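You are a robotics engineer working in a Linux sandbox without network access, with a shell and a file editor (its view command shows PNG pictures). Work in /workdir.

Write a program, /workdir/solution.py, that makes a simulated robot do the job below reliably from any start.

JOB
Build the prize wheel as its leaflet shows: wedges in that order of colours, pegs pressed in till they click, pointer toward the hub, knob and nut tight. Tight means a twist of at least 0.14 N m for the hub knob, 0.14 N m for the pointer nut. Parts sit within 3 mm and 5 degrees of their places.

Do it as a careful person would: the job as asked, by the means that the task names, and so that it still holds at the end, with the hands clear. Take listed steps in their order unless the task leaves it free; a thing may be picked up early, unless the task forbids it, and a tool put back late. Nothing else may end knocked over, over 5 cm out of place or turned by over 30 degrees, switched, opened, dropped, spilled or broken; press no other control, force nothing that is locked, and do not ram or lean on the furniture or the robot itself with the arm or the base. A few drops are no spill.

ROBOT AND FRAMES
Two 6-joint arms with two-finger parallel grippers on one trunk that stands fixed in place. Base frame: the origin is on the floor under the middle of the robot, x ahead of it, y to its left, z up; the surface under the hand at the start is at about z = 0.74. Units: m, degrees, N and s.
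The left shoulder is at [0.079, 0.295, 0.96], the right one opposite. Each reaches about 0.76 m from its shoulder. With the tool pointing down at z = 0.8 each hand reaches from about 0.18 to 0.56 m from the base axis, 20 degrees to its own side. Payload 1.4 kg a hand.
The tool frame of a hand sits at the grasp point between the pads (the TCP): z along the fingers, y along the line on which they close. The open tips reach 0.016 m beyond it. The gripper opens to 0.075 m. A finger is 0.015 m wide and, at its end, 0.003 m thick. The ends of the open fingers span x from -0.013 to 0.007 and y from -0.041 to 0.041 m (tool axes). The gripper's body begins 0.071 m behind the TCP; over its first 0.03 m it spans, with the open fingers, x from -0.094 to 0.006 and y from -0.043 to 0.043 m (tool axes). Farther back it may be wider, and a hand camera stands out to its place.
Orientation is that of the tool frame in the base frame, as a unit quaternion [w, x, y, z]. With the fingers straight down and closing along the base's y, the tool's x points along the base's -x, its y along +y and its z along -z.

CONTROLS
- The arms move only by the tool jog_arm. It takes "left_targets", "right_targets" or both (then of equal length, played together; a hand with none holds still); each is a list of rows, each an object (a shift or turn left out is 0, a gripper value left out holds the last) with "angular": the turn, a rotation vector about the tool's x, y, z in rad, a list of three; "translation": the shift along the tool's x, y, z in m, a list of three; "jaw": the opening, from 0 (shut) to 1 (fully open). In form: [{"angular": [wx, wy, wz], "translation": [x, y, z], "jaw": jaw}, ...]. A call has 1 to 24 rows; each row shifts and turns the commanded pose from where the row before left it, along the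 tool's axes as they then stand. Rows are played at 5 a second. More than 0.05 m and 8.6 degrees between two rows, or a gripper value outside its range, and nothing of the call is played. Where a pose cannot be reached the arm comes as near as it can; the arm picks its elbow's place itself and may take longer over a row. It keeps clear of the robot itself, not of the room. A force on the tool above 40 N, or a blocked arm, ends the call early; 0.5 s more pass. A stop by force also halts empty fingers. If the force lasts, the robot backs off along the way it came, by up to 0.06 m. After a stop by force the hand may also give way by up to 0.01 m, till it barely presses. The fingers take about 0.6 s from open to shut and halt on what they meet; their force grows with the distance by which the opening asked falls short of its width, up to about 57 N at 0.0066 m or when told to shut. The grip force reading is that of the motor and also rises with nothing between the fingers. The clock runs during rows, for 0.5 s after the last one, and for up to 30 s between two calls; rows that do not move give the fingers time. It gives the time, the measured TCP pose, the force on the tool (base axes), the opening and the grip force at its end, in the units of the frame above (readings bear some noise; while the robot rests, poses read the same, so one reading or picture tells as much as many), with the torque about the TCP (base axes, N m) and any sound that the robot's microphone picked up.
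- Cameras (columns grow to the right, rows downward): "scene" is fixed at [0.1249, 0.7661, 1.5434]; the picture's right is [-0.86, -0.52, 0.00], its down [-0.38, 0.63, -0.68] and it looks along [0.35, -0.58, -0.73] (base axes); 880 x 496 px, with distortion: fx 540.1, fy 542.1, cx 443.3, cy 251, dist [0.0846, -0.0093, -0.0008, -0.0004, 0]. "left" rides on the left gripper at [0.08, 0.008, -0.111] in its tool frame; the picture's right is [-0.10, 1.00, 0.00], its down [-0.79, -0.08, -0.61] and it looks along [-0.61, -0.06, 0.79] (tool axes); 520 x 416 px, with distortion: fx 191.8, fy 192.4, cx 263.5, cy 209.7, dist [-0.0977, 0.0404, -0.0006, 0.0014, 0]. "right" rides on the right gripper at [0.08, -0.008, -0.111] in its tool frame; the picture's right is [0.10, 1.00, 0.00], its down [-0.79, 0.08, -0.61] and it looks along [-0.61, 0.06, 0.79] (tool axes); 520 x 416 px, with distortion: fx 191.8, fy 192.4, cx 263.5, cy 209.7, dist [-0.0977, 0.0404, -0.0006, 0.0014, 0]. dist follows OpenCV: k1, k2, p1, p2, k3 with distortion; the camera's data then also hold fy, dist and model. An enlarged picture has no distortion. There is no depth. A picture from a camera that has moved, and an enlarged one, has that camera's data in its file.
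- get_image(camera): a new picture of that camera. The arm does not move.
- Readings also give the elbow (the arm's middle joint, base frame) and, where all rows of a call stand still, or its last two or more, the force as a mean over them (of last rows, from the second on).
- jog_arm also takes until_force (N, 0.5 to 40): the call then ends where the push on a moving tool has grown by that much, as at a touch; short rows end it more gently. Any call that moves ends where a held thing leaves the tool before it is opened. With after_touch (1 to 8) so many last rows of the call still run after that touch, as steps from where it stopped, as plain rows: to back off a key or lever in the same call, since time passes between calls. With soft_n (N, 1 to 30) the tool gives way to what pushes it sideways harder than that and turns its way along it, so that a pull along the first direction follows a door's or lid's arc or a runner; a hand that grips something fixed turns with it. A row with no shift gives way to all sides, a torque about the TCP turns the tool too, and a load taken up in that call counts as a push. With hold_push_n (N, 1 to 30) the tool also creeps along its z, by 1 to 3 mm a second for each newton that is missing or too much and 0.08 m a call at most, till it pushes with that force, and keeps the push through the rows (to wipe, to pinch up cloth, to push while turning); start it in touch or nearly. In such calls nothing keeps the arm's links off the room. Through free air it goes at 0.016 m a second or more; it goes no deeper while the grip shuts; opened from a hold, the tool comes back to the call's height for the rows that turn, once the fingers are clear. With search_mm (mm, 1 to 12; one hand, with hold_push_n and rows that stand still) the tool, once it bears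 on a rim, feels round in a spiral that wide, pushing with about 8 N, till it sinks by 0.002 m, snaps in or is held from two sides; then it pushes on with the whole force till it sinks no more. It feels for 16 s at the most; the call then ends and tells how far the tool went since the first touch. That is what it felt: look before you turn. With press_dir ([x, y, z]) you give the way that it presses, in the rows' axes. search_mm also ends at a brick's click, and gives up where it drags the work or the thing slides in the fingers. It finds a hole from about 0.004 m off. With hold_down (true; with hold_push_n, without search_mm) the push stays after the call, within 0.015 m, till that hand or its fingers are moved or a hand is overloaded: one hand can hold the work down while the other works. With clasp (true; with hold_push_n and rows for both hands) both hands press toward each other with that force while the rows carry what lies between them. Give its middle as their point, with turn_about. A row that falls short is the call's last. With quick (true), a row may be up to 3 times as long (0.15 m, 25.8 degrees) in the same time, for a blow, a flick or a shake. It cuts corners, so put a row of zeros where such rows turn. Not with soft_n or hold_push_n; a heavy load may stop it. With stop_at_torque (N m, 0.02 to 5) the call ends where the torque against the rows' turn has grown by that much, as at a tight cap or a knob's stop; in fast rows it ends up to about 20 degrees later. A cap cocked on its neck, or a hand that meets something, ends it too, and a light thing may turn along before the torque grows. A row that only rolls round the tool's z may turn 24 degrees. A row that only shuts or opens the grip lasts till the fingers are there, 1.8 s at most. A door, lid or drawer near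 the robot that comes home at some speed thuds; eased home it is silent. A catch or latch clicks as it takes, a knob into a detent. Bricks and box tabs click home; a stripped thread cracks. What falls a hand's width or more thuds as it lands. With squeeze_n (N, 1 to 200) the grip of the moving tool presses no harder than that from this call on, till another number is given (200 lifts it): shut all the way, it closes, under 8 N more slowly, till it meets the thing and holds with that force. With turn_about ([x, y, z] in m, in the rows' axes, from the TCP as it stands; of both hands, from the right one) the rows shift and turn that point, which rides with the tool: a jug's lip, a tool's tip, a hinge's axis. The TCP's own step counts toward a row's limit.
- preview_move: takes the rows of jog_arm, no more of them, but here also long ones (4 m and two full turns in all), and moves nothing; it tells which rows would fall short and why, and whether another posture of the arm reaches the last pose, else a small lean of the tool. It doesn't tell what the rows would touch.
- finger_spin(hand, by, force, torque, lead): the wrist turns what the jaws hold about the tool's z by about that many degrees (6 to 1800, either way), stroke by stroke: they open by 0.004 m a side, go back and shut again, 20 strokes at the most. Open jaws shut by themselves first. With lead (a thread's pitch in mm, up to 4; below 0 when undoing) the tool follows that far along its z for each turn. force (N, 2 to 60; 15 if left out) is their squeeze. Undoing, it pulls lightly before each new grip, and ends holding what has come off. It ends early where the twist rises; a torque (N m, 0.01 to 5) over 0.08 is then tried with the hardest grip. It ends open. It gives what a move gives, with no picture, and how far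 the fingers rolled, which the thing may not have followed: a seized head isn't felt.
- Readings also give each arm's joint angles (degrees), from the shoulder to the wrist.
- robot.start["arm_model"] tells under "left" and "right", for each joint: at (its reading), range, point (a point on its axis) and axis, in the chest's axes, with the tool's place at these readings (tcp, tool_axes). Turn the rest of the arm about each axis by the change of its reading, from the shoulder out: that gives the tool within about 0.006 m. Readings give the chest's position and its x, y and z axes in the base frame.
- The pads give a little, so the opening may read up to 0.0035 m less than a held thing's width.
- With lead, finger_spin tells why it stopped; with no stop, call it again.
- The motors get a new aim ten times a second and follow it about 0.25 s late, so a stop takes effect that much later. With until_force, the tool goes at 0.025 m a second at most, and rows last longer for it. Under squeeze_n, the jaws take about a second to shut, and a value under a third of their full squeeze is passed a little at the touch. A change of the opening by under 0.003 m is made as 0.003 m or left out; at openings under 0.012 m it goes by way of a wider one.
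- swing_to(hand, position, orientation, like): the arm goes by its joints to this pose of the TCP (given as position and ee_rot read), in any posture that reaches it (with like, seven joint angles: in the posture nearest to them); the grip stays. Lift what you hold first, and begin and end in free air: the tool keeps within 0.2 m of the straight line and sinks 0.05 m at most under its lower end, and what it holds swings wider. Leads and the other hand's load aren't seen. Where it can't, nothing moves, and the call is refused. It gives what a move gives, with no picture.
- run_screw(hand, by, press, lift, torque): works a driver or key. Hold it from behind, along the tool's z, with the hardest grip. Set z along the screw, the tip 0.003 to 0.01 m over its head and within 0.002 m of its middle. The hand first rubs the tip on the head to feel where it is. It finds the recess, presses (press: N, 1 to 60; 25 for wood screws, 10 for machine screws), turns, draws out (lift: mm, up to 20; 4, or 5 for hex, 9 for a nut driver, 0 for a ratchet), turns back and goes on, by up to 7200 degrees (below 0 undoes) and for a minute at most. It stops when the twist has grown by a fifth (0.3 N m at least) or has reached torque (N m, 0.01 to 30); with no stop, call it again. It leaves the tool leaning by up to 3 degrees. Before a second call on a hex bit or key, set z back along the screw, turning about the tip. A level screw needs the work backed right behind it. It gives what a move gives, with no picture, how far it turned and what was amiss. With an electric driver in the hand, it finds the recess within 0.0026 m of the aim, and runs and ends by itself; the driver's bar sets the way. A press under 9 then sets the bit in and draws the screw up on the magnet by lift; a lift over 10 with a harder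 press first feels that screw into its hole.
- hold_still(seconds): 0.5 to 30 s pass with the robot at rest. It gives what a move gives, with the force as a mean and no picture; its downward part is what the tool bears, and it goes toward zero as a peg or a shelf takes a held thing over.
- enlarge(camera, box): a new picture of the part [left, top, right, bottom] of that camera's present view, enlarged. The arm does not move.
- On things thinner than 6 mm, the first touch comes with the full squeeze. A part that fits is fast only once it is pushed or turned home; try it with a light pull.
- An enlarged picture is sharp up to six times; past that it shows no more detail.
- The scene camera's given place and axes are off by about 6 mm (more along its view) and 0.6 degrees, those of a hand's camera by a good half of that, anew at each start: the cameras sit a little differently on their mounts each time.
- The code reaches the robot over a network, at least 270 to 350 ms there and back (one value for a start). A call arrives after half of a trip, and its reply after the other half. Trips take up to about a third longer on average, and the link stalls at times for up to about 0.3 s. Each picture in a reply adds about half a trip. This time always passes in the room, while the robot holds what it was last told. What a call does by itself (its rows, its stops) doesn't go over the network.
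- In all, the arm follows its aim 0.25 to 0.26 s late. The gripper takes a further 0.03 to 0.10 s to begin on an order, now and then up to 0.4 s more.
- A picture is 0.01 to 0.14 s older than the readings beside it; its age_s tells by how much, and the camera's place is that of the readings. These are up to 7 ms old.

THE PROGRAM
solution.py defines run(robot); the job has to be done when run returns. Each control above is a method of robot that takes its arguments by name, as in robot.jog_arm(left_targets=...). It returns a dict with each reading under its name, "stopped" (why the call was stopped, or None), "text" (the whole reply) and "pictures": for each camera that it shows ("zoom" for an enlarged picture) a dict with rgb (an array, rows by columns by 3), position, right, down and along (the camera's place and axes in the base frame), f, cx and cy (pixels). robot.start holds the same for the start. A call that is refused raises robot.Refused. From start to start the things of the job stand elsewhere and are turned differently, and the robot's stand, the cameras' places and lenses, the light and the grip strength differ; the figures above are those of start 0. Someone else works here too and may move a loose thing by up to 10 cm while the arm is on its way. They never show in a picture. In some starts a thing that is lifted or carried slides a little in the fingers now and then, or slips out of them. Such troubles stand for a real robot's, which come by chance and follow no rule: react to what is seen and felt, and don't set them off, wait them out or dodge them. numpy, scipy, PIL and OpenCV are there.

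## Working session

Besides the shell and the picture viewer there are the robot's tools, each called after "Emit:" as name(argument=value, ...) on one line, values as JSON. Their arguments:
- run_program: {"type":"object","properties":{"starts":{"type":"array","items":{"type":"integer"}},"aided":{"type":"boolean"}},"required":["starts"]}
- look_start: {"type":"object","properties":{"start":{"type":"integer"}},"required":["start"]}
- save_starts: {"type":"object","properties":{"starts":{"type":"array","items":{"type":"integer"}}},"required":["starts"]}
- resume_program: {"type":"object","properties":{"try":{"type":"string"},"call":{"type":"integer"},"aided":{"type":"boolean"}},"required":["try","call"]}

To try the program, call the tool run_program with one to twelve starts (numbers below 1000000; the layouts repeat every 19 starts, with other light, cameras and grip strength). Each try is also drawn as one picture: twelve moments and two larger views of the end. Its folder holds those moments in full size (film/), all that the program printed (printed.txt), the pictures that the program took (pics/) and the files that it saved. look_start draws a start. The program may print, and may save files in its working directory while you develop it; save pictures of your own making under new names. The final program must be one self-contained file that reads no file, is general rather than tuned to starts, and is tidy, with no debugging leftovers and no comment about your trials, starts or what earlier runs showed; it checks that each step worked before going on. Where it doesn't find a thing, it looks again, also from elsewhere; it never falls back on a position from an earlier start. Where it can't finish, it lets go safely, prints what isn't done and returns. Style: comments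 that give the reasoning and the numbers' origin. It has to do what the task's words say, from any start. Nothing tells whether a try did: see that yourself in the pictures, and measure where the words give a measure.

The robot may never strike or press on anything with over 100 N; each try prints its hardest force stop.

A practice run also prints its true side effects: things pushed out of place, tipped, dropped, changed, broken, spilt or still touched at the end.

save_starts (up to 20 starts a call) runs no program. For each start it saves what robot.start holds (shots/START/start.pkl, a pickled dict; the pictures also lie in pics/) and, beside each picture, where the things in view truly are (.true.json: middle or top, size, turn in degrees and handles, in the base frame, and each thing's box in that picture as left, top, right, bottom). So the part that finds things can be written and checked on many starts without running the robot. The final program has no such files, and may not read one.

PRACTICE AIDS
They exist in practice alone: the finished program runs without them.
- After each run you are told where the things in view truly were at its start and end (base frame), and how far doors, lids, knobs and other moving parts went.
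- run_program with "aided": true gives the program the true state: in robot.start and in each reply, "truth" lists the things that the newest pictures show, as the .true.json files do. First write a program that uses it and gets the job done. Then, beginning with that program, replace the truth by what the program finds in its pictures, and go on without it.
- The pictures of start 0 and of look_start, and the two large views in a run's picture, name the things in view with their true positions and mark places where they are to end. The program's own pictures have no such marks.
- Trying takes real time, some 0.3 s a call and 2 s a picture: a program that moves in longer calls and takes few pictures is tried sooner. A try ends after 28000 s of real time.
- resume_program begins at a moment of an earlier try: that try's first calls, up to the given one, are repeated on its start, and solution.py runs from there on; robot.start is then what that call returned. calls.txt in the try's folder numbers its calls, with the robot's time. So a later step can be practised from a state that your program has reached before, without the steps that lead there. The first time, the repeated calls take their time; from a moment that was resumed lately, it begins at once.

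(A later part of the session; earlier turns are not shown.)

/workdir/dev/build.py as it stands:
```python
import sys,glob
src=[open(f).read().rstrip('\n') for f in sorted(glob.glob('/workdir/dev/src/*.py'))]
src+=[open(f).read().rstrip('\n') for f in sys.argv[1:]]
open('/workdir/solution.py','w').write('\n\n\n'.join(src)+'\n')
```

```bash
cd /workdir; ls dev; wc -l dev/src/*; cat dev/spy.py; cat dev/full.py
```

```text
a.png
b.png
ba.py
build.py
c.png
d1.txt
d2.txt
drop.py
drop2.py
dry.py
dry0.pkl
dry2.py
dry9.pkl
e.py
e1.py
e2.py
e3.py
ed.py
f.sh
fail0.png
fail10.png
fail11.png
fail13.png
fail15.png
fail18.png
fail2.png
fail3.png
fail4.png
fail6.png
fail7.png
fail8.png
fail9.png
final.py
fit.py
fits.py
found
found_bak
found_bak2
full.py
g.sh
geo.py
geo2.pkl
kin0.py
lay.py
lib.py
log.sh
m.py
map0.png
map1.png
map10.png
map11.png
map12.png
map13.png
map14.png
map15.png
map16.png
map17.png
map18.png
map2.png
map3.png
map4.png
map5.png
map6.png
map7.png
map8.png
map9.png
mask.png
mon.sh
mon.txt
mos.pkl
o1
o2
obs.pkl
p1.py
p2.py
p3.py
p4.py
pics.py
plant.py
plot.py
puts.py
reach.py
see.py
sfm.py
sh
spy.py
src
src_0830
src_0940
src_1145
src_1410
src_bak1
stock.py
sum.py
t.py
t1.py
t2.py
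t3.py
t4.py
t5.py
t6.py
t7.py
takes.py
x1.py
x2.py
x3.py
x4.py
x5.py
x6.py
x7.py
x8.py
   113 dev/src/00_head.py
    96 dev/src/10_chain.py
   252 dev/src/20_arm.py
   108 dev/src/30_calib.py
   101 dev/src/40_shapes.py
    64 dev/src/42_parts.py
   142 dev/src/44_kinds.py
   115 dev/src/45_fit.py
   243 dev/src/50_find.py
    81 dev/src/55_bench.py
   134 dev/src/60_plan.py
   231 dev/src/62_model.py
   294 dev/src/70_hands.py
   248 dev/src/75_fitting.py
   105 dev/src/78_review.py
   249 dev/src/80_job.py
  2576 total
import pickle, time, os
np.set_printoptions(suppress=True, precision=3, linewidth=220)
class Spy:
    """dev wrapper: counts calls"""
    def __init__(s, robot, n=0):
        s.robot = robot; s.start = robot.start; s.Refused = robot.Refused; s.n = n; s.truth = None; s.spent = 0
    def __getattr__(s, name):
        if name.startswith('__') or name == 'robot': raise AttributeError(name)
        f = getattr(s.robot, name)
        def call(**kw):
            s.n += 1; t = time.time()
            if 'inject' in DEV and name == 'jog_arm':
                k, gap = DEV.pop('inject'); rows = next(v for u, v in kw.items() if u.endswith('targets')); rows[min(k, len(rows) - 1)]['jaw'] = float(min(gap / FULL_GAP, 1))
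            r = f(**kw); s.spent += time.time() - t
            if 'truth' in r: s.truth = r['truth']; log_truth(r['truth'])
            return r
        return call
    def __getstate__(s): return {'n': s.n, 'start': s.start, 'spent': s.spent}
    def __setstate__(s, d): s.__dict__.update(d)
SEEN = []; T0 = time.time()
def log_truth(t):
    t = t['things'] if isinstance(t, dict) else t; out = []; first = not SEEN
    for o in t:
        v = np.r_[np.array(o['centre']) * 1000 - [0, 0, 740], o.get('yaw', 0), o.get('tilt', 0)]; name = o['name'].split()[-1]
        if name in ('bearing', 'collar', 'post') or (name == 'peg' and v[4] < 20): v[3] = 0
        near = [k for k, (n, u) in enumerate(SEEN) if n == name and np.abs(u - v)[:3].max() < 8]
        if near and (np.abs(SEEN[near[-1]][1] - v) <= [2, 2, 1, 2, 1]).all(): continue
        for k in near[::-1]: SEEN.pop(k)
        SEEN.append((name, v)); out.append('%s(%d,%d,%d y%d t%d)' % (name, *np.rint(v)))
    job = DEV.get('job'); held = job and job.load and job.load.part.name.split()[-1 if 'wedge' in job.load.part.name else 0]
    if out: note('T', *out, level=1 + (first or len(out) == 1 and out[0].split('(')[0] == held))
class _P(pickle.Pickler):
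    def reducer_override(s, o):
        if isinstance(o, type) and o.__name__ in globals() and globals()[o.__name__] is o: return (eval, ('NAMES[%r]' % o.__name__,))
        return NotImplemented
def save(name, obj):
    with open(name, 'wb') as f: _P(f).dump(obj)
def load(name):
    import builtins; builtins.NAMES = globals()
    with open(name, 'rb') as f: return pickle.load(f)
def survey_of(s):
    import glob
    r, arms, P = load(glob.glob(f'/workdir/runs/01[456]_start{s}/survey.pkl')[0])
    for a in arms: a.command = a.chain.seat @ a.command
    for p in P: p.locate(p.joints - p.motors - p.play - p.arm.bend(p.motors))
    return r, arms, P
DEV = {'level': 1, 'n': 0, 'pics': [], 'robot': None, 'ck': 0}
def fmt(v):
    if isinstance(v, (float, np.floating)): return '%.2f' % v
    if isinstance(v, np.ndarray): return '[' + ' '.join('%.1f' % u for u in v.ravel()) + ']'
    return str(v)
def note(*a, level=1):
    if level > 1: a = ('~', *a)
    line = '#%d ' % (DEV['robot'].n if DEV['robot'] else 0) + ' '.join(map(fmt, a))
    with open('log.txt', 'a') as f: f.write(line + '\n')
def show(picture, name, shape, before, seen, merit):
    d = difference(seen.pose, before)
    note(name, 'q', seen.quality, 'merit', float(merit), d[:3] / DEG, d[3:] / MM)
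    im = picture.rgb.copy()
    for u, v in drawn_lines(picture, shape, seen.pose, [(picture.hand, picture.tool)])[0]: cv2.circle(im, (int(u * 16), int(v * 16)), 12, (0, 255, 0), -1, cv2.LINE_AA, 4)
    n = DEV['robot'].n
    cv2.putText(im, '%d %s %.2f' % (n, name, seen.quality), (4, 20), 0, .7, (255, 255, 0), 2)
    os.makedirs('fits', exist_ok=True); cv2.imwrite('fits/%04d.jpg' % n, im[:, :, ::-1])
def checkpoint(job):
    for a in job.arms: a.reply = None
    os.makedirs('ck', exist_ok=True); B = job.bench
    state = dict(arms=[{k: v for k, v in a.__dict__.items() if k not in ('robot', 'lens')} for a in job.arms], arm=job.arms.index(job.arm),
                 parts={k: (p.pose, p.rests.index(p.rest), p.fitted, {u: v for u, v in p.__dict__.items() if u not in ('name', 'shape', 'colour', 'period', 'rests', 'rest', 'pose', 'fitted')}) for k, p in B.parts.items()},
                 bench={k: (v.astype(np.float16) if getattr(v, 'dtype', None) in (np.float32, np.float64) and v.shape == MAP_SIZE else v) for k, v in B.__dict__.items() if k not in ('arms', 'parts', 'stand', 'disc')},
                 load=job.load and (job.load.part.name, *job.load[1:]), lens=[{k: v for k, v in a.lens.items() if k != 'rgb'} for a in job.arms],
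                 rest={k: v for k, v in job.__dict__.items() if k not in ('arms', 'arm', 'bench', 'load')})
    save('ck/%d.pkl' % DEV['robot'].n, state); note('CHECKPOINT')
def restore(robot, run, n):
    s = load(f'/workdir/runs/{run}/ck/{n}.pkl'); robot = DEV['robot'] = Spy(robot, n)
    job = Job.__new__(Job); job.arms = []; DEV['job'] = job; job.unsure = job.shaken = False; job.__dict__.update(s['rest'])
    for d, lens in zip(s['arms'], s['lens']):
        a = Arm.__new__(Arm); a.__dict__.update(d); a.robot = robot; a.heard = ''; a.shunned = d.get('shunned', []); a.tip = d.get('tip', np.zeros(3)); a.trim = a.trim * ('tip' in d); a.lens = dict(lens, rgb=np.zeros((416, 520, 3), np.uint8)); job.arms.append(a)
    job.arm = job.arms[s['arm']]; B = job.bench = Bench(job.arms)
    B.__dict__.update({k: (v.astype(np.float32) if getattr(v, 'dtype', None) == np.float16 else v) for k, v in s['bench'].items()})
    for k, (pose, rest, fitted, more) in s['parts'].items(): p = B.parts[k]; p.pose, p.rest, p.fitted = pose, p.rests[rest], fitted; p.__dict__.update(more)
    job.load = s['load'] and Load(B.parts[s['load'][0]], *s['load'][1:])
    return job
def after_survey(robot, s):
    old, arms, P = survey_of(s); robot = DEV['robot'] = Spy(robot, old.n)
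    for a in arms: a.robot = robot; a.tip = np.zeros(3); a.heard = ''; a.shunned = []
    job = Job.__new__(Job); job.arms = arms; job.arm = arms[1]; job.load = None; DEV['job'] = job; job.unsure = job.shaken = False; job.bench = Bench(arms)
    job.take_stock(P); checkpoint(job)
    return job
def verdict():
    t = DEV['robot'].truth
    if not t: return
    t = t['things'] if isinstance(t, dict) else t; by = collections.defaultdict(list)
    for o in t: by[o['name'].split()[-1]].append(o)
    if not by['stand'] or not by['disc']: return
    S, D = by['stand'][0], by['disc'][0]; out = []
    for k, v in by.items():
        out.append(k + ' ' + ' '.join('%d/%d/%d' % (np.rint(apart(o['centre'], D['centre']) / MM), np.rint(o['centre'][2] * 1000 - 740), o.get('tilt', 0)) + ('y%d' % wrap(o['yaw'] - S['yaw'], 60 if k == 'wedge' else 360) if k in ('wedge', 'pointer') else '') for o in v))
    note('VERDICT', '; '.join(out))
def run(robot):
    import traceback
    try: main(robot)
    except Exception: note(traceback.format_exc()[-900:]); print('failed')
    verdict(); note('END', 'real', time.time() - T0)
def main(robot):
    robot = DEV['robot'] = Spy(robot); job = DEV['job'] = Job(robot)
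    job.build(); job.retire()
```

```bash
cd /workdir; cat dev/src/80_job.py; cat dev/final.py
```

```text
# ---------------------------------------------------------------------------------------------
# The job
# ---------------------------------------------------------------------------------------------

# Views of the table for the left hand (mirrored for the right): x, y, height, heading, tilt. They
# also move every joint widely, which the calibration needs.
SURVEY = [(0.30, 0.42, 0.24, 0, 0), (0.42, 0.50, 0.19, -20, 15), (0.55, 0.36, 0.21, 10, 17),
          (0.42, 0.35, 0.18, -70, 45), (0.36, 0.33, 0.19, 0, -15), (0.40, 0.25, 0.29, -55, 20),
          (0.50, 0.20, 0.19, 10, 15), (0.30, 0.17, 0.23, 50, 5), (0.50, 0.10, 0.23, -10, 30),
          (0.38, 0.08, 0.19, -100, -15), (0.46, -0.02, 0.22, -15, 35), (0.32, 0.05, 0.26, -20, 15),
          (0.40, 0.22, 0.18, -15, 55)]
# Middles of the patches in which the table is searched from near by.
AREAS = np.array([(x, y, 0.0) for y in (0.55, 0.33, 0.11, -0.11, -0.33) for x in (0.38, 0.6)])
# What a part may lie on besides the table: a flat part, the rack, the stand's plate, the disc, a wedge.
FLOORS = (12 * MM, RACK_TOP, 20 * MM, 44.8 * MM, 56.8 * MM)

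MOVES = 150                 # about 50 make the whole job
MISHAPS, REPEATS = 25, 4    # put up with in all, and of the same one


class Job(Fitter):

    @property
    def setbacks(self):
        """What is worth another attempt. A ValueError comes from a fit or plan that had nothing to go by."""
        return Trouble, self.arm.robot.Refused, ValueError

    def survey(self):
        """Pictures of the whole table from both hands."""
        pictures = []
        for arm in self.arms:
            self.arm, side = arm, np.sign(arm.chain.base[1])
            for x, y, z, heading, tilt in SURVEY:
                arm.sweep([arm.chain.joints(hand_pose([x, y * side, z], heading * side * DEG, tilt * DEG))], FULL_GAP)
                pictures.append(arm.picture())
            arm.sweep([arm.chain.joints(arm.berth)])
        return pictures

    def find(self, plans, parts):
        """Gives these parts the likeliest poses that no other part has."""
        bench, kinds = self.bench, collections.defaultdict(list)
        for part in sorted(parts, key=lambda part: -part.shape.size):
            kinds[part.shape, part.colour].append(part)
        for alike in kinds.values():
            finds = [find for plan in plans for find in plan.candidates(alike[0], len(alike), bench.placed())]
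            for merit, pose, rest in sorted(finds, key=lambda find: -find[0]):
                if alike and merit > alike[0].merit_needed(pose) and not is_taken(alike[0], pose, bench.placed()):
                    part = alike.pop(0)
                    part.pose, part.rest = pose, rest
                    note('found', part.name, merit, place_of(pose) / MM, part.rests.index(rest), level=1 + (len(parts) > 3))  # dev

    def find_lost(self, pictures):
        """On the table first, then on top of other things."""
        bench = self.bench
        overlooked = [part for part in bench.lost() if not part.lost_at]
        self.find([Plan(pictures)], bench.lost())
        for part in set(overlooked) - set(bench.lost()):    # till now it was taken for a fixture
            bench.fixtures[grown(plan_of(part.shape, part.pose), 10 * MM) > 0] = 0
        if bench.lost():
            shelves = [(floor, bench.shelf(floor)) for floor in FLOORS]
            self.find([Plan(pictures, floor, 2, shelf) for floor, shelf in shelves if shelf.any()], bench.lost())
        for part in bench.placed(bench.assembly()):
            part.lay(part.pose)

    def prepare(self):
        """Calibrates both arms on the room, and finds the kit."""
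        self.arms[1].sweep([self.arms[1].chain.joints(self.arms[1].berth)])
        pictures = self.survey()
        calibrate(self.arms, pictures)
        self.take_stock(pictures)

    def take_stock(self, pictures):
        bench, parts = self.bench, list(self.bench.parts.values())
        for arm in self.arms:
            arm.table_shade = table_shade([picture for picture in pictures if picture.arm is arm])
        self.find([Plan(pictures, 0.0, 7)], [part for part in parts if part.shape.size > 0.09])
        level(self.arms, pictures, parts)
        for part in parts:
            part.pose = None
        self.find([Plan(pictures)], parts)
        level(self.arms, pictures, parts)
        bench.inside, bench.fixtures = table_and_fixtures(pictures, bench.placed())
        self.find_lost(pictures)
        bench.inside, bench.fixtures = table_and_fixtures(pictures, bench.placed())

    def look_at(self, place):
        """Looks round a place on the table for what has been knocked or moved away, and for what is lost."""
        bench, self.suspect = self.bench, None
        pictures = self.look_round(place, 0.13)
        for part in bench.placed(bench.assembly()):
            near = apart(place_of(part.pose), place) < 0.13
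            views = best_views(pictures, part.shape, part.pose, 3) if near else []
            if views and all(colour_fit([view], part.shape, part.pose, part.colour) < 0.35 for view in views):
                note('gone', part.name)  # dev
                part.lose()
        if bench.lost():
            self.find_lost(pictures)

    def search(self, part):
        """Looks for a lost part round the place where it last was, then all over the table."""
        # Each search is a little off the one before, for new views.
        places = AREAS + 0.03 * turn(2, 2.4 * (part.sought + len(part.lost_at)))[:3, 0]
        if part.lost_at:
            places = [at_height(part.lost_at[-1], 0.0), *places[np.argsort(apart(places, part.lost_at[-1]))]]
        for place in places:
            self.look_at(place)
            if part.pose is not None:
                return
        part.sought, self.unsure = part.sought + 1, self.bench.stand.fitted    # it may have dropped into its seat
        raise Trouble(f"the {part.name} is nowhere to be seen")

    def look_over(self):
        """Looks at the assembly from several sides, and corrects what is believed of it."""
        bench = self.bench
        review(bench, self.look_round(place_of(bench.stand.pose) + 0.04 * UP, 0.11), False)
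        if any(part.shape in ON_ROD for part in bench.assembly() + bench.due()):
            review(bench, self.look_round(place_of(bench.stand.pose @ shift(ROD_X * MM, 0, 0.07)), 0.07), True)
        self.unsure = False

    def carry_out(self, leg):
        note('PLAN', leg.part.name, leg.arm.side, 'cost', leg.cost, 'final', leg.final, 'tilt', (np.pi - lean_of(leg.part.pose @ leg.grip.hold)) / DEG, 'width', leg.grip.width / MM, 'span', leg.grip.span / MM)  # dev
        self.use(leg.arm)
        self.take(leg.part, leg.grip)
        if leg.final:
            self.fit(leg.part, leg.goal)
        else:
            self.put_down(leg.goal)

    def bring_stand(self):
        """Clears the way for the stand, one part a time, and then draws it to where the hands work best."""
        bench, stand, stuck = self.bench, self.bench.stand, []
        while True:
            site, reserved, in_way = bench.choose_site(stuck)
            note('SITE', place_of(site) / MM, [part.name for part in in_way])  # dev
            if not in_way:
                break
            for planner in (bench.plan_aside, bench.plan_access):
                leg = best_of(planner(part, site, reserved) for part in in_way)
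                if leg.part:
                    return self.carry_out(leg)
            stuck += in_way
        if apart(place_of(site), place_of(stand.pose)) > 15 * MM:
            ends = np.array([stand.pose, site])
            costs = grip_costs(self.arms, bench.obstacles([stand]), stand.rest.firm, ends).sum(1)
            hold, width, _ = self.hover_over(stand, stand.rest.firm, costs)
            self.sight([stand], place_of(stand.pose), 0.08, 1)
            self.slide([stand], stand, hold, width, [site])
            self.sight([stand], place_of(stand.pose), 0.08, 4)
        stand.fitted = True

    def work_on(self, parts):
        """One move toward getting these parts of a step done."""
        bench, shape = self.bench, parts[0].shape
        for part in parts:    # a peg that has keeled over in its hole is taken out and put in again
            if shape is PEG and part.fitted and lean_of(part.pose) > 15 * DEG:
                part.fitted, part.rest = False, part.rests[1]
        begun = [part for part in parts if part.fitted]
        if shape is STAND:
            self.bring_stand()
        elif begun:
            (self.press if shape is PEG else self.screw)(begun[0])
        else:
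            leg = bench.plan(parts)
            if shape in (WEDGE, PEG) and (angle := bench.handier_turn(leg.part or parts[0])):
                return self.turn_wheel(angle)
            if np.isinf(leg.cost):
                site = bench.stand.pose
                leg = best_of(bench.plan_access(part, site, plan_of(FINISHED, site)) for part in parts)
            if np.isinf(leg.cost):
                parts[0].lose()    # it may be something else that lies there
                raise Trouble(f"no hand can move the {parts[0].name} as it has to")
            self.carry_out(leg)
        if shape in (WEDGE, PEG, NUT) and all(part.done for part in parts):
            self.unsure = True

    def advance(self):
        """Does the next thing that the state of the work calls for; False when there is none."""
        bench, parts = self.bench, self.bench.due()
        # The leaflet shows the red wedge under the pointer. That is set while the hub is free, and at the end.
        red = bench.parts["red wedge"]
        askew = wrap(yaw_of(bench.stand.pose) - yaw_of(red.pose)) if not parts or parts[0].shape is COLLAR else 0.0
        # What was sought in vain waits for its turn: it may show once other things have been moved.
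        at_hand = [part for part in parts if part.pose is not None]
        wanted = [part for part in bench.lost() if not part.sought or part in parts and not at_hand]
        if bench.inside is None:
            self.prepare()
        elif self.unsure and bench.stand.pose is not None:
            self.look_over()
        elif wanted:
            self.search(wanted[0])
        elif self.suspect is not None:
            self.look_at(self.suspect)
        elif abs(askew) > 3 * DEG:
            self.turn_wheel(askew)
        elif parts:
            self.work_on(at_hand)
        else:
            return False
        return True

    def take_note(self):
        """What has to be done differently, or looked at again, after a mishap with the hand where it is."""
        hand, stand = place_of(self.arm.pose), self.bench.stand.pose
        self.shaken = True
        self.arm.shunned.append(self.arm.joints)
        self.unsure |= stand is not None and apart(hand, place_of(stand)) < 0.13
        if hand[2] < 65 * MM and not (self.bench.stand.fitted and apart(hand, place_of(stand)) < 0.08):
            self.suspect = at_height(hand, 0.0)

    def build(self):
        """Works on through mishaps, for as long as there is hope."""
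        mishaps = collections.Counter()
        for _ in range(MOVES):
            try:
                if self.shaken:
                    self.withdraw()
                checkpoint(self)  # dev
                if not self.advance():
                    return
            except self.setbacks as trouble:
                print(f"Mishap: {trouble}.")
                if not isinstance(trouble, Trouble): note(__import__('traceback').format_exc()[-900:])  # dev
                note('TROUBLE', trouble)  # dev
                mishaps[str(trouble)] += 1
                self.take_note()
                if sum(mishaps.values()) > MISHAPS or mishaps[str(trouble)] > REPEATS:
                    return

    def retire(self):
        """Leaves the hands empty and clear, and says how the job stands."""
        for move in [self.withdraw] * self.shaken + [self.park]:
            try:
                move()
            except self.setbacks as trouble:
                print(f"Mishap: {trouble}.")
        undone = [part.name for part in self.bench.parts.values() if not part.done]
        if undone or self.unsure:
            print("Not done:", ", ".join(undone) or "the last look over the wheel")
        else:
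            print("The prize wheel is built.")
        note('RESULT', undone)  # dev


def run(robot):
    job = Job(robot)
    try:
        job.build()
    finally:
        job.retire()
"""builds the final file (no dev lines) and lints it"""
import glob,ast,sys,collections,builtins
src='\n\n\n'.join(open(f).read().rstrip('\n') for f in sorted(glob.glob('/workdir/dev/src/*.py')))+'\n'
src=''.join(l for l in src.splitlines(True) if not l.rstrip().endswith('# dev'))
tree=ast.parse(src); open(sys.argv[1] if len(sys.argv)>1 else '/workdir/solution.py','w').write(src)
loads=collections.Counter(n.id for n in ast.walk(tree) if isinstance(n,ast.Name) and isinstance(n.ctx,ast.Load))
attrs=collections.Counter(n.attr for n in ast.walk(tree) if isinstance(n,ast.Attribute) and isinstance(n.ctx,ast.Load))
stores={n.id for n in ast.walk(tree) if isinstance(n,ast.Name) and isinstance(n.ctx,ast.Store)}|{n.name for n in ast.walk(tree) if isinstance(n,(ast.FunctionDef,ast.ClassDef))}|{n.arg for n in ast.walk(tree) if isinstance(n,ast.arg)}|{n.name for n in ast.walk(tree) if isinstance(n,ast.ExceptHandler)}
for n in ast.walk(tree):
    if isinstance(n,(ast.Import,ast.ImportFrom)):
        for a in n.names:
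            k=(a.asname or a.name).split('.')[0]; stores.add(k)
            if not loads[k]: print('unused import',k)
print('undefined',[k for k in loads if k not in stores and not hasattr(builtins,k)])
for n in tree.body:
    if isinstance(n,ast.Assign):
        for t in ast.walk(n):
            if isinstance(t,ast.Name) and isinstance(t.ctx,ast.Store) and not loads[t.id]: print('unused global',t.id)
for n in ast.walk(tree):
    if isinstance(n,(ast.FunctionDef,ast.ClassDef)) and not loads[n.name] and not attrs[n.name] and not n.name.startswith('__'): print('unused def',n.name)
    if isinstance(n,ast.Attribute) and isinstance(n.ctx,ast.Store) and not attrs[n.attr]: print('unused attr',n.attr,n.lineno)
    if isinstance(n,ast.FunctionDef):
        L={m.id for m in ast.walk(n) if isinstance(m,ast.Name) and isinstance(m.ctx,ast.Load)}
        for k in {m.id for m in ast.walk(n) if isinstance(m,ast.Name) and isinstance(m.ctx,ast.Store)}|{m.arg for m in ast.walk(n) if isinstance(m,ast.arg)}:
            if k not in L and k not in('_','self'): print('unused local',n.name,k)
print(len(src.splitlines()),'lines; long:',[(i+1,len(l)) for i,l in enumerate(src.splitlines()) if len(l)>120])
```

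```bash
cd /workdir; sed -i 's/job.unsure = job.shaken = False;/job.unsure = job.shaken = False; job.suspect = None;/g' dev/spy.py; cat dev/dry.py; python3 dev/final.py dev/x.py; cat dev/src/70_hands.py
```

```text
exec(open('dev/lib.py').read())
import traceback
OUT=[]
def note(*a,level=1):
    if a[0]=='PLAN': OUT.append('%s%s%s%s'%(a[1].replace(' wedge','').replace('peg ','p'),a[2][0].upper(),'' if a[6] else '>','(%.0f)'%a[4] if a[4]>(4 if a[6] else 7) else '')+('/%d'%round(a[8]) if a[8]>43 else '')+('s' if a[12]>a[10]+1 else '')+('w%d'%a[10] if a[1][:3] in('peg','poi') and abs(a[10]-15)>2 else ''))
    if a[0]=='draw in': OUT.append('in%d:%d,%d,%d'%(a[1],*a[2]))
    if a[0]=='TURN': OUT.append('turn%d'%a[1])
    if a[0]=='HOVER' and a[3]>3: OUT.append('hover(%.0f)'%a[3])
    if a[0]=='TROUBLE': OUT.append('\n  !! %s'%a[1])
    if a[0]=='travel' and a[3]<2: OUT.append('e%d'%a[3])
def checkpoint(job): pass
print_=print
def print(*a): pass
def review(*a): pass
class Rb: Refused=ZeroDivisionError
def teleport(s,way,jaw=None): s.motors=way[-1]-s.bend(way[-1]); s.play=s.play*0; s.gap=jaw or s.gap
Arm.sweep=teleport; Arm.settle=lambda *a:None
class Dry(Job):
    def at(s,T): teleport(s.arm,[s.arm.chain.joints(T,12*DEG)])
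    def take(s,part,grip):
        hold=grip.hold;w=grip.width
        s.travel(shift(z=HOVER)@part.pose@grip.approach,s.opening(part.pose@grip.approach,grip.span,part))
        if s.rng.random()<s.p:
            room=s.bench.room(s.bench.obstacles([part]));r=length(carry(inverse(part.footing)@part.pose,part.shape.corners)[:,:2]).max()
            for _ in range(30):
                a=s.rng.uniform(0,7);T=shift(*s.rng.uniform(.04,.1)*np.array([np.cos(a),np.sin(a)]))@part.pose
                if room[cell_of(place_of(T))]>r+.008 and min(apart(place_of(T),b.chain.base) for b in s.arms)<.66: part.pose=T;OUT.append('MOVED');return 1
        s.at(part.pose@grip.approach);s.arm.gap=w;s.load=Load(part,inverse(hold),w,0,part.pose);part.pose=None;k=len(OUT);s.draw_in();d=s.bench.inside[cell_of(place_of(s.load.origin))];OUT.extend(['NODRAW%d'%(d*1000)]*int(d<.07 and len(OUT)==k))
    def drop(s,goal,up):
        if s.load is None: return
        s.travel(shift(z=up)@goal@inverse(s.load.pose));p=s.load.part;p.pose=goal;s.load=None;return p
    def fit(s,part,goal):
        if s.drop(goal,s.bench.seats(part)[1]+.025): part.fitted=True
    def put_down(s,goal):
        part=s.drop(nudged(goal,np.r_[0,0,s.rng.normal(0,.03),s.rng.normal(0,.001,2),0]),.02)
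        if part: part.rest = min(part.rests, key=lambda rest: abs(rest.pose[2, 2] - goal[2, 2]));part.pose = flattened(part.footing, 0.0) @ part.rest.pose
    def press(s,peg):
        s.hover_over(peg,PEG_HEAD,grip_costs(s.arms,s.bench.obstacles([peg]),PEG_HEAD,peg.pose[None])[:,0]);peg.fast=True
    def screw(s,part):
        s.hover_over(part,part.rest.firm,stroke_costs(s.arms,s.bench.obstacles([part]),part.rest.firm,(shift(z=.003)@part.pose)[None])[:,0]);part.fast=True
    def sight(s,*a): pass
    def look_round(s,*a): pass
    def withdraw(s): s.shaken=False; assert not s.load
    def slide(s,parts,handle,hold,width,path): s.bench.move_on_axle(parts,path[-1]);s.at(shift(z=HOVER)@path[-1]@hold)
    def search(s,part): raise KeyError
def job_of(s,seed=0,p=0):
    arms,poses,inside,H=load(f'dev/found/{s}.pkl');J=Dry.__new__(Dry);B=J.bench=Bench(arms);B.inside,B.fixtures=inside,H
    J.arms=arms;J.arm=arms[1];J.load=None;J.shaken=J.unsure=False;J.rng=np.random.default_rng(seed*100+s);J.p=p
    for a in arms: a.shunned=[];a.robot=Rb
    for k,(T,r) in poses.items(): B.parts[k].pose=T;B.parts[k].rest=B.parts[k].rests[r]
    if os.getenv('TOPPLE'):
        for k in ('knob','nut','post','collar','bearing','peg 1'): q=B.parts[k];q.rest=q.rests[J.rng.integers(1,len(q.rests)) if k[0:3]!='peg' else 2];q.pose=upright(at_height(place_of(q.pose),0.),J.rng.uniform(0,7))@q.rest.pose
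    for q in B.placed(): q.lay(q.pose)
    return J
def mapof(B,s):
    I=(np.dstack([np.sqrt(B.obstacles().heights/.1).clip(0,1)*255]*2+[(B.inside>0)*120]).astype(np.uint8)[::-1,::-1])[50:-40,60:-30].copy();cv2.putText(I,str(s),(10,40),0,1,(255,255,255),2);return I
if __name__=='__main__':
  MISHAPS=0;p=float(sys.argv[1]);seed=int(sys.argv[2])
  for s in map(int,sys.argv[3:]):
    J=job_of(s,seed,p);t=time.time();OUT.clear()
    try: J.build()
    except Exception: OUT.append(traceback.format_exc()[-400:])
    ok=all(q.done for q in J.bench.parts.values())
    print_(s,'OK' if ok else 'FAIL','t%.0f'%(time.time()-t),(place_of(J.bench.stand.pose)[:2]*100).round(),len(OUT),' '.join(OUT if not os.getenv('Q') else OUT[-4:]*(not ok)),flush=True)
    if not ok: cv2.imwrite(f'dev/fail{s}.png',mapof(J.bench,s))
undefined []
unused local colour_fit count
2568 lines; long: []
# ---------------------------------------------------------------------------------------------
# Looking, taking and putting
# ---------------------------------------------------------------------------------------------

HOVER = 45 * MM     # over a grip: near enough for a sharp look, and the open fingers hide nothing
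SQUEEZE = 35        # N
# A held part: its pose in tool axes, the gap, the arm's trim without it, and where it came from.
Load = collections.namedtuple("Load", "part pose width trim origin")


def flattened(pose, height):
    return upright(at_height(place_of(pose), height), yaw_of(pose))


def box_around(point, size):
    return point + size * np.array(list(itertools.product((-1, 1), repeat=3)))


class Hands:
    """Moves one arm at a time, while the other waits at its side."""

    def __init__(self, robot):
        self.arms = [Arm(robot, side) for side in SIDES]
        self.bench = Bench(self.arms)
        self.arm, self.load = self.arms[0], None
        self.shaken = False    # whether the hand is still where a mishap left it
        self.suspect = None    # the place of a mishap on the table, until it has been looked at
        self.unsure = False    # whether the assembly has to be looked over before the work goes on

    def park(self):
        self.travel(self.arm.berth, FULL_GAP)

    def use(self, arm):
        if arm is not self.arm:
            self.park()
            self.arm = arm

    @property
    def load_skin(self):
        return self.load and carry(self.load.pose, skin(self.load.part.shape.solids, 8 * MM))

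    def travel(self, goal, gap=None):
        """Straight up as far as needed, across by the joints, and straight down to the goal."""
        arm, obstacles, load = self.arm, self.bench.obstacles(), self.load_skin
        for ease, floor in itertools.product((2, 1, 0), np.arange(0.04, 0.27, 0.02)):
            ends = [shift(z=max(floor - pose[2, 3], 0)) @ pose for pose in (arm.pose, goal)]
            up = arm.line(arm.pose, ends[0], 30 * MM)
            down = arm.line(goal, ends[1], 30 * MM)[::-1]
            across = arm.chain.pose(np.vstack([up[-1], arm.chain.steps(up[-1], down[0], 15 * MM)]))
            if obstacles.clears(across, max(arm.gap, gap or 0), ease, load).all():
                break
        else:
            raise Trouble("the hand has no free way")
        note('travel', arm.side, 'ease', ease, 'floor', floor, level=1 + (ease == 2))  # dev
        arm.sweep([*up, *down, arm.chain.joints(goal)], gap)
        arm.settle(goal, 10 * MM)

    def look_round(self, point, size, count=3):
        """Pictures of a place from several sides, as steep as the arm allows."""
        self.use(min(self.arms, key=lambda arm: apart(arm.chain.base, point) - 0.1 * (arm is self.arm)))
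        arm, pictures = self.arm, []
        sides, slants = np.mgrid[-60:61:20, 5:66:10].reshape(2, -1) * DEG
        heading = np.arctan2(*(point - arm.chain.base)[1::-1])
        # The fingers hide the middle of the view; it is free 15 degrees off the tool's axis.
        sight = np.array([-np.sin(15 * DEG), 0, np.cos(15 * DEG)])
        tools = (hand_pose(point, heading + sides, slants - 15 * DEG)
                 @ shift(*(-max(0.24, 2.2 * size) * sight - place_of(arm.mount()))))
        tools = np.vstack([shift(z=rise) @ tools for rise in (0.0, 0.04)])
        worth = np.exp(-strain(arm, tools, 0.0)) * self.bench.obstacles().clears(tools, FULL_GAP, 2)
        while len(pictures) < count and worth.max() > 0:
            tool = tools[worth.argmax()]
            self.travel(tool, FULL_GAP)
            pictures.append(arm.picture(point + size * np.array([[1, 0, 0], [-1, 0, 0], [0, 1, 0], [0, -1, 0]])))
            eyes = place_of(tools @ arm.mount())
            worth *= np.minimum(length(eyes - place_of(tool @ arm.mount())) / 0.15, 1) ** 2
        return pictures

    def screens(self, picture, but=()):
        """What may stand between the camera and the thing looked at."""
        things = [(part.shape, part.pose) for part in self.bench.placed(but)]
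        things = [thing for thing in things if apart(place_of(thing[1]), place_of(picture.pose)) < 0.35]
        if self.load and self.load.part not in but:
            things.append((self.load.part.shape, picture.tool @ self.load.pose))
        return [(picture.hand, picture.tool)] + things

    def spot(self, part, spread):
        """A close look at a part. Returns where it is seen, and how sure it is that this is the part."""
        middle = carry(part.pose, part.shape.corners).mean(0)
        picture = self.arm.picture(box_around(middle, 0.3 * part.shape.size + 6 * MM))
        screens = self.screens(picture, [part]) + [(FLOOR, part.footing)] * (not part.fitted)
        seen = observe(picture, part.shape, part.pose, spread, screens)
        # Seen at a glancing angle, colours pale; sharp edges then make up for that.
        merit = seen.quality * max(colour_fit([picture], part.shape, seen.pose, part.colour), 0.5)
        show(picture, 'spot ' + part.name, part.shape, part.pose, seen, merit)  # dev
        return seen.pose, merit

    def sight(self, parts, point, size, yaw):
        """A look round this point at parts of the assembly that move as one; yaw is their doubt in degrees."""
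        bench = self.bench
        picture = self.arm.picture(box_around(point, size))
        pose, shape = flattened(parts[0].pose, bench.height_of(parts[0])), joined(parts)
        seen = observe(picture, shape, pose, spread_of(0.25, yaw, 2, 0.6), self.screens(picture, parts))
        show(picture, 'sight ' + parts[0].name, shape, parts[0].pose, seen, 0)  # dev
        if seen.quality < 0.28:
            raise Trouble(f"the {parts[0].name} is not where it was")
        bench.move_on_axle(parts, seen.pose)

    def opening(self, tool, width, part):
        """How wide the fingers may open round the part, with the tool there."""
        wide, narrow = opened(width, OPENINGS)
        return wide if self.bench.obstacles([part]).clears(tool, wide, 1) else narrow

    def reach_for(self, part, tool, gap):
        """Down from above until the open fingers are round the part."""
        arm = self.arm
        top = carry(part.pose, part.shape.corners)[:, 2].max()
        tips = carry(tool, hand_shape(0).corners)[:, 2].min()
        over = shift(z=np.clip(top - tips + 5 * MM, 0, HOVER)) @ tool
        arm.glide(over, 12 * MM, jaw=gap)
        arm.settle(over, 1.5 * MM)
        arm.glide(tool, 5 * MM)
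        note('reach', part.name, (place_of(arm.pose) - place_of(tool)) / MM)  # dev
        if length(place_of(arm.pose) - place_of(tool)) > 2.2 * MM:
            arm.settle(tool, 1.5 * MM)
        if length(place_of(arm.pose) - place_of(tool)) > 4 * MM:
            raise Trouble(f"the fingers did not get round the {part.name}")

    def close_on(self, part, width, squeeze=SQUEEZE):
        self.arm.grip(0.0, squeeze)
        note('gap', self.arm.gap / MM, 'of', width / MM, level=1 + (squeeze < 20))  # dev
        # The pads give by up to 3.5 mm.
        if not -4.5 * MM < self.arm.gap - width < 2 * MM:
            raise Trouble(f"the fingers did not close on the {part.name}")

    def take(self, part, grip):
        arm, gap = self.arm, self.opening(part.pose @ grip.approach, grip.span, part)
        self.travel(shift(z=HOVER) @ part.pose @ grip.approach, gap)
        pose, merit = self.spot(part, spread_of(0.5, 0.3 / max(part.shape.size, 0.05), 2.5, 0.8))
        if merit < 0.3:
            part.lose()
            raise Trouble(f"the {part.name} is not where it was")
        part.lay(pose)
        if arm.slack(arm.chain.joints(part.pose @ grip.approach)) < 2 * DEG:
            raise Trouble(f"the {part.name} lies too far off for this grip")
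        self.reach_for(part, deepened(arm, part.pose @ grip.approach), gap)
        self.close_on(part, grip.width)
        # The fingers have centred the part between them and turned it square to them.
        part.pose = part.pose @ grip.approach @ inverse(grip.hold)
        held = inverse(arm.pose) @ part.pose
        held = shift(y=inverse(grip.hold)[1, 3] - held[1, 3]) @ held
        self.load, part.pose = Load(part, held, arm.gap, arm.trim, part.pose), None
        self.draw_in()

    def draw_in(self):
        """No part is raised high at the table's edge, for what fell to the floor would be out of reach."""
        arm, inside, place = self.arm, self.bench.inside, place_of(self.load.origin)
        steps = np.mgrid[-90:91:30, -90:91:30, 40:81:20].reshape(3, -1).T * MM
        gain = np.minimum(inside[cell_of(place + steps)], 0.11) - inside[cell_of(place)]
        worth = gain - 0.2 * apart(steps, np.zeros(2)) - 0.4 * steps[:, 2]
        obstacles, load = self.bench.obstacles(), self.load_skin
        for step in steps[np.argsort(-worth)[:np.sum(worth > 0)]]:
            over, goal = shift(z=step[2]) @ arm.pose, shift(*step) @ arm.pose
            way = arm.line(over, goal, 25 * MM)
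            if np.isfinite(strain(arm, goal)) and obstacles.clears(arm.chain.pose(way), arm.gap, 2, load).all():
                note('draw in', inside[cell_of(place)] / MM, step / MM)  # dev
                return arm.sweep([*arm.line(arm.pose, over, 25 * MM), *way])

    def check_load(self):
        """Looks how the part sits in the fingers."""
        arm, (part, held, width, *_) = self.arm, self.load
        if arm.gap < width - 4 * MM:
            raise Trouble(f"the {part.name} slipped out of the fingers")
        picture = arm.picture(carry(arm.pose @ held, 1.15 * part.shape.corners - 0.15 * part.shape.corners.mean(0)))
        # Between the pads it can slide and swing, but hardly move along their closing line.
        axes = np.kron(np.eye(2), picture.tool[:3, :3])
        firm, loose = (axes @ np.diag(np.r_[np.multiply(turns, DEG), np.multiply(shifts, MM)] ** 2) @ axes.T
                       for turns, shifts in (((1, 2, 2), (0.8, 0.8, 0.8)), ((2, 7, 4), (3.5, 1.2, 3.5))))
        hand = [(picture.hand, picture.tool)]
        seen = observe(picture, part.shape, picture.tool @ held, firm, hand)
        show(picture, 'held ' + part.name, part.shape, picture.tool @ held, seen, 0)  # dev
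        for _ in range(3):
            other = observe(picture, part.shape, seen.pose, loose, hand)
            if other.quality < seen.quality + 0.05:
                break
            seen = other
            show(picture, 'SLID ' + part.name, part.shape, picture.tool @ held, seen, 0)  # dev
        if seen.quality < 0.4:
            raise Trouble(f"the {part.name} has shifted in the fingers")
        self.load = self.load._replace(pose=inverse(picture.tool) @ seen.pose)
        arm.tip = place_of(self.load.pose)
        note('  change in tool axes', difference(self.load.pose, held)[:3] / DEG, difference(self.load.pose, held)[3:] / MM, 'gap', arm.gap / MM)  # dev

    def height_over(self, goal):
        """How far the held part still is above this pose."""
        return (self.arm.pose @ self.load.pose)[2, 3] - goal[2, 3]

    def lower(self, goal, most=6):
        """Down to the goal in steps so short that the soft arm cannot push hard; where the part
        sticks, with up to so many newtons more. Returns the height that is left."""
        arm, tool, push = self.arm, goal @ inverse(self.load.pose), 0.0
        left = self.height_over(goal)
        while push <= most and left > 1.2 * MM:
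            before = left
            arm.glide(shift(z=max(before - 16 * MM, -0.5 * MM * most)) @ tool, 5 * MM, push)
            left = self.height_over(goal)
            note('lower', before / MM, '->', left / MM, 'push', push, (place_of(arm.pose @ self.load.pose) - place_of(goal))[:2] / MM, arm.force[2])  # dev
            if before - left < min(5 * MM, 0.5 * before):
                push += 3
        return left

    def let_go(self, pose):
        """Leaves the held part at this pose and draws the hand up."""
        arm, load = self.arm, self.load
        self.load, load.part.pose, arm.tip, arm.trim = None, pose, np.zeros(3), load.trim
        arm.grip(self.opening(arm.pose, load.width + 2 * MM, load.part))
        arm.glide(shift(z=HOVER) @ arm.pose)

    def put_down(self, goal):
        self.travel(shift(z=20 * MM) @ goal @ inverse(self.load.pose))
        self.check_load()
        part = self.load.part
        if self.lower(goal) > 6 * MM:    # the flattest part is 10 mm high
            raise Trouble(f"something lies where the {part.name} was to be put down")
        self.let_go(shift(*(place_of(self.arm.pose @ self.load.pose) - place_of(goal))[:2]) @ goal)
        part.rest = min(part.rests, key=lambda rest: abs(rest.pose[2, 2] - goal[2, 2]))
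        part.pose = flattened(part.footing, 0.0) @ part.rest.pose

    def withdraw(self):
        """After a mishap the hand rises clear, and what it still holds goes back where it came from."""
        arm, load = self.arm, self.load
        arm.send([arm.aim(arm.joints)] * 3)    # time for the fingers to shut, if they are empty
        if load and arm.gap < load.width - 4 * MM:
            load.part.lose(place_of(arm.pose))
            self.load, arm.trim = None, load.trim
        if not self.load:
            arm.tip = np.zeros(3)
            arm.grip(arm.gap + 8 * MM)
        arm.glide(shift(z=HOVER) @ arm.pose)
        if self.load:
            self.travel(shift(z=30 * MM) @ load.origin @ inverse(load.pose))
            self.lower(load.origin, 3)
            self.let_go(load.origin)
        self.shaken = False

    def slide(self, parts, handle, hold, width, path):
        """Leads the first of these parts through these poses, with the tool at hold in its axes."""
        arm, part = self.arm, parts[0]
        gap = opened(width, OPENINGS[1] if part.fitted else OPENINGS[0])
        self.reach_for(handle, part.pose @ hold, gap)
        self.close_on(handle, width)
        held = inverse(arm.pose) @ part.pose
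        for pose in path:
            arm.glide(pose @ hold, 8 * MM)
        # The drag bends the soft arm; so much farther it has to aim.
        arm.glide(nudged(pose @ hold, difference(pose @ hold, arm.pose)), 5 * MM)
        note('slid', difference(arm.pose @ held, path[-1]) * 1000)  # dev
        self.bench.move_on_axle(parts, flattened(arm.pose @ held, part.pose[2, 3]))
        arm.grip(gap)
        arm.glide(shift(z=HOVER + 0.01) @ arm.pose)

    def shoulder_line(self, tool):
        """Joint angles at this pose, and the turn of the shoulder alone that lowers the load by a metre.

        However the shoulder jerks, the load then keeps to a known arc, and is not pushed aside.
        """
        q = self.arm.chain.joints(tool)
        return q, np.eye(6)[1] / -self.arm.chain.jacobian(q, place_of(tool @ self.load.pose))[5, 1]

    def probe(self, goal, entry, enough):
        """Tries to slip the held part onto its shaft or into its hole, which begins entry above the goal."""
        arm = self.arm
        q, per_metre = self.shoulder_line(shift(z=entry - 1 * MM) @ goal @ inverse(self.load.pose))
        if arm.slack(q - 7 * MM * per_metre) < 0:
            raise Trouble(f"the {self.load.part.name} has turned in the fingers by more than the arm can make up for")
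        start = arm.chain.pose(q - 7 * MM * per_metre)
        arm.glide(start)
        arm.settle(start, 0.8 * MM, -arm.chain.jacobian(q, place_of(start @ self.load.pose))[3:] @ per_metre)
        start = arm.spare_heading(arm.chain.joints(start)[None])[0]
        # Friction takes up to 11 mm of the command; what is left pushes with 7 N at the most.
        for depths in ((8, 10, 12, 14, 16), (18, 19), (21, 22), (24, 25), (27, 28)):
            arm.send([arm.aim(start + depth * MM * per_metre) for depth in depths])
            sunk = entry - self.height_over(goal)
            note('probe sunk', sunk / MM, (place_of(arm.pose @ self.load.pose) - place_of(goal))[:2] / MM, arm.force)  # dev
            if sunk > 4 * MM:
                break
        return sunk > enough and apart(place_of(arm.pose @ self.load.pose), place_of(goal)) < 6 * MM

    def comes_up(self):
        """Whether the held part follows a pull of some 3 N, which is half the weight of the stand."""
        arm, height = self.arm, self.arm.pose[2, 3]
        q, per_metre = self.shoulder_line(arm.pose)
        arm.send([arm.aim(q - rise * MM * per_metre) for rise in (0, 4, 7, 9, 11, 13, 13)])
        note('pull rise', (arm.pose[2, 3] - height) / MM, arm.force)  # dev
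        return arm.pose[2, 3] - height > 3.5 * MM
```

```bash
cd /workdir; sed -i 's/J.shaken=J.unsure=False;/J.shaken=J.unsure=False;J.suspect=None;/' dev/dry.py; sed -i 's/^    def search(s,part): raise KeyError/&\n    def look_at(s,p): s.suspect=None/' dev/dry.py; (OMP_NUM_THREADS=1 Q=1 timeout 500 python3 dev/dry.py 0.03 5 0 2 3 > dev/d1.txt 2>&1 &  OMP_NUM_THREADS=1 Q=1 timeout 500 python3 dev/dry.py 0.03 5 9 5 7 > dev/d2.txt 2>&1; wait); cat dev/d1.txt dev/d2.txt
```

```text
0 OK t33 [41. 13.] 44 
2 OK t22 [41. -4.] 47 
3 OK t27 [41. -6.] 36 
9 OK t32 [ 45. -12.] 46 
5 OK t40 [ 46. -10.] 48 
7 OK t22 [42. -4.] 37 
```

```bash
cd /workdir; python3 dev/build.py dev/spy.py dev/full.py; python3 -c "import ast;ast.parse(open('solution.py').read())"
```

```text
(no output)
```

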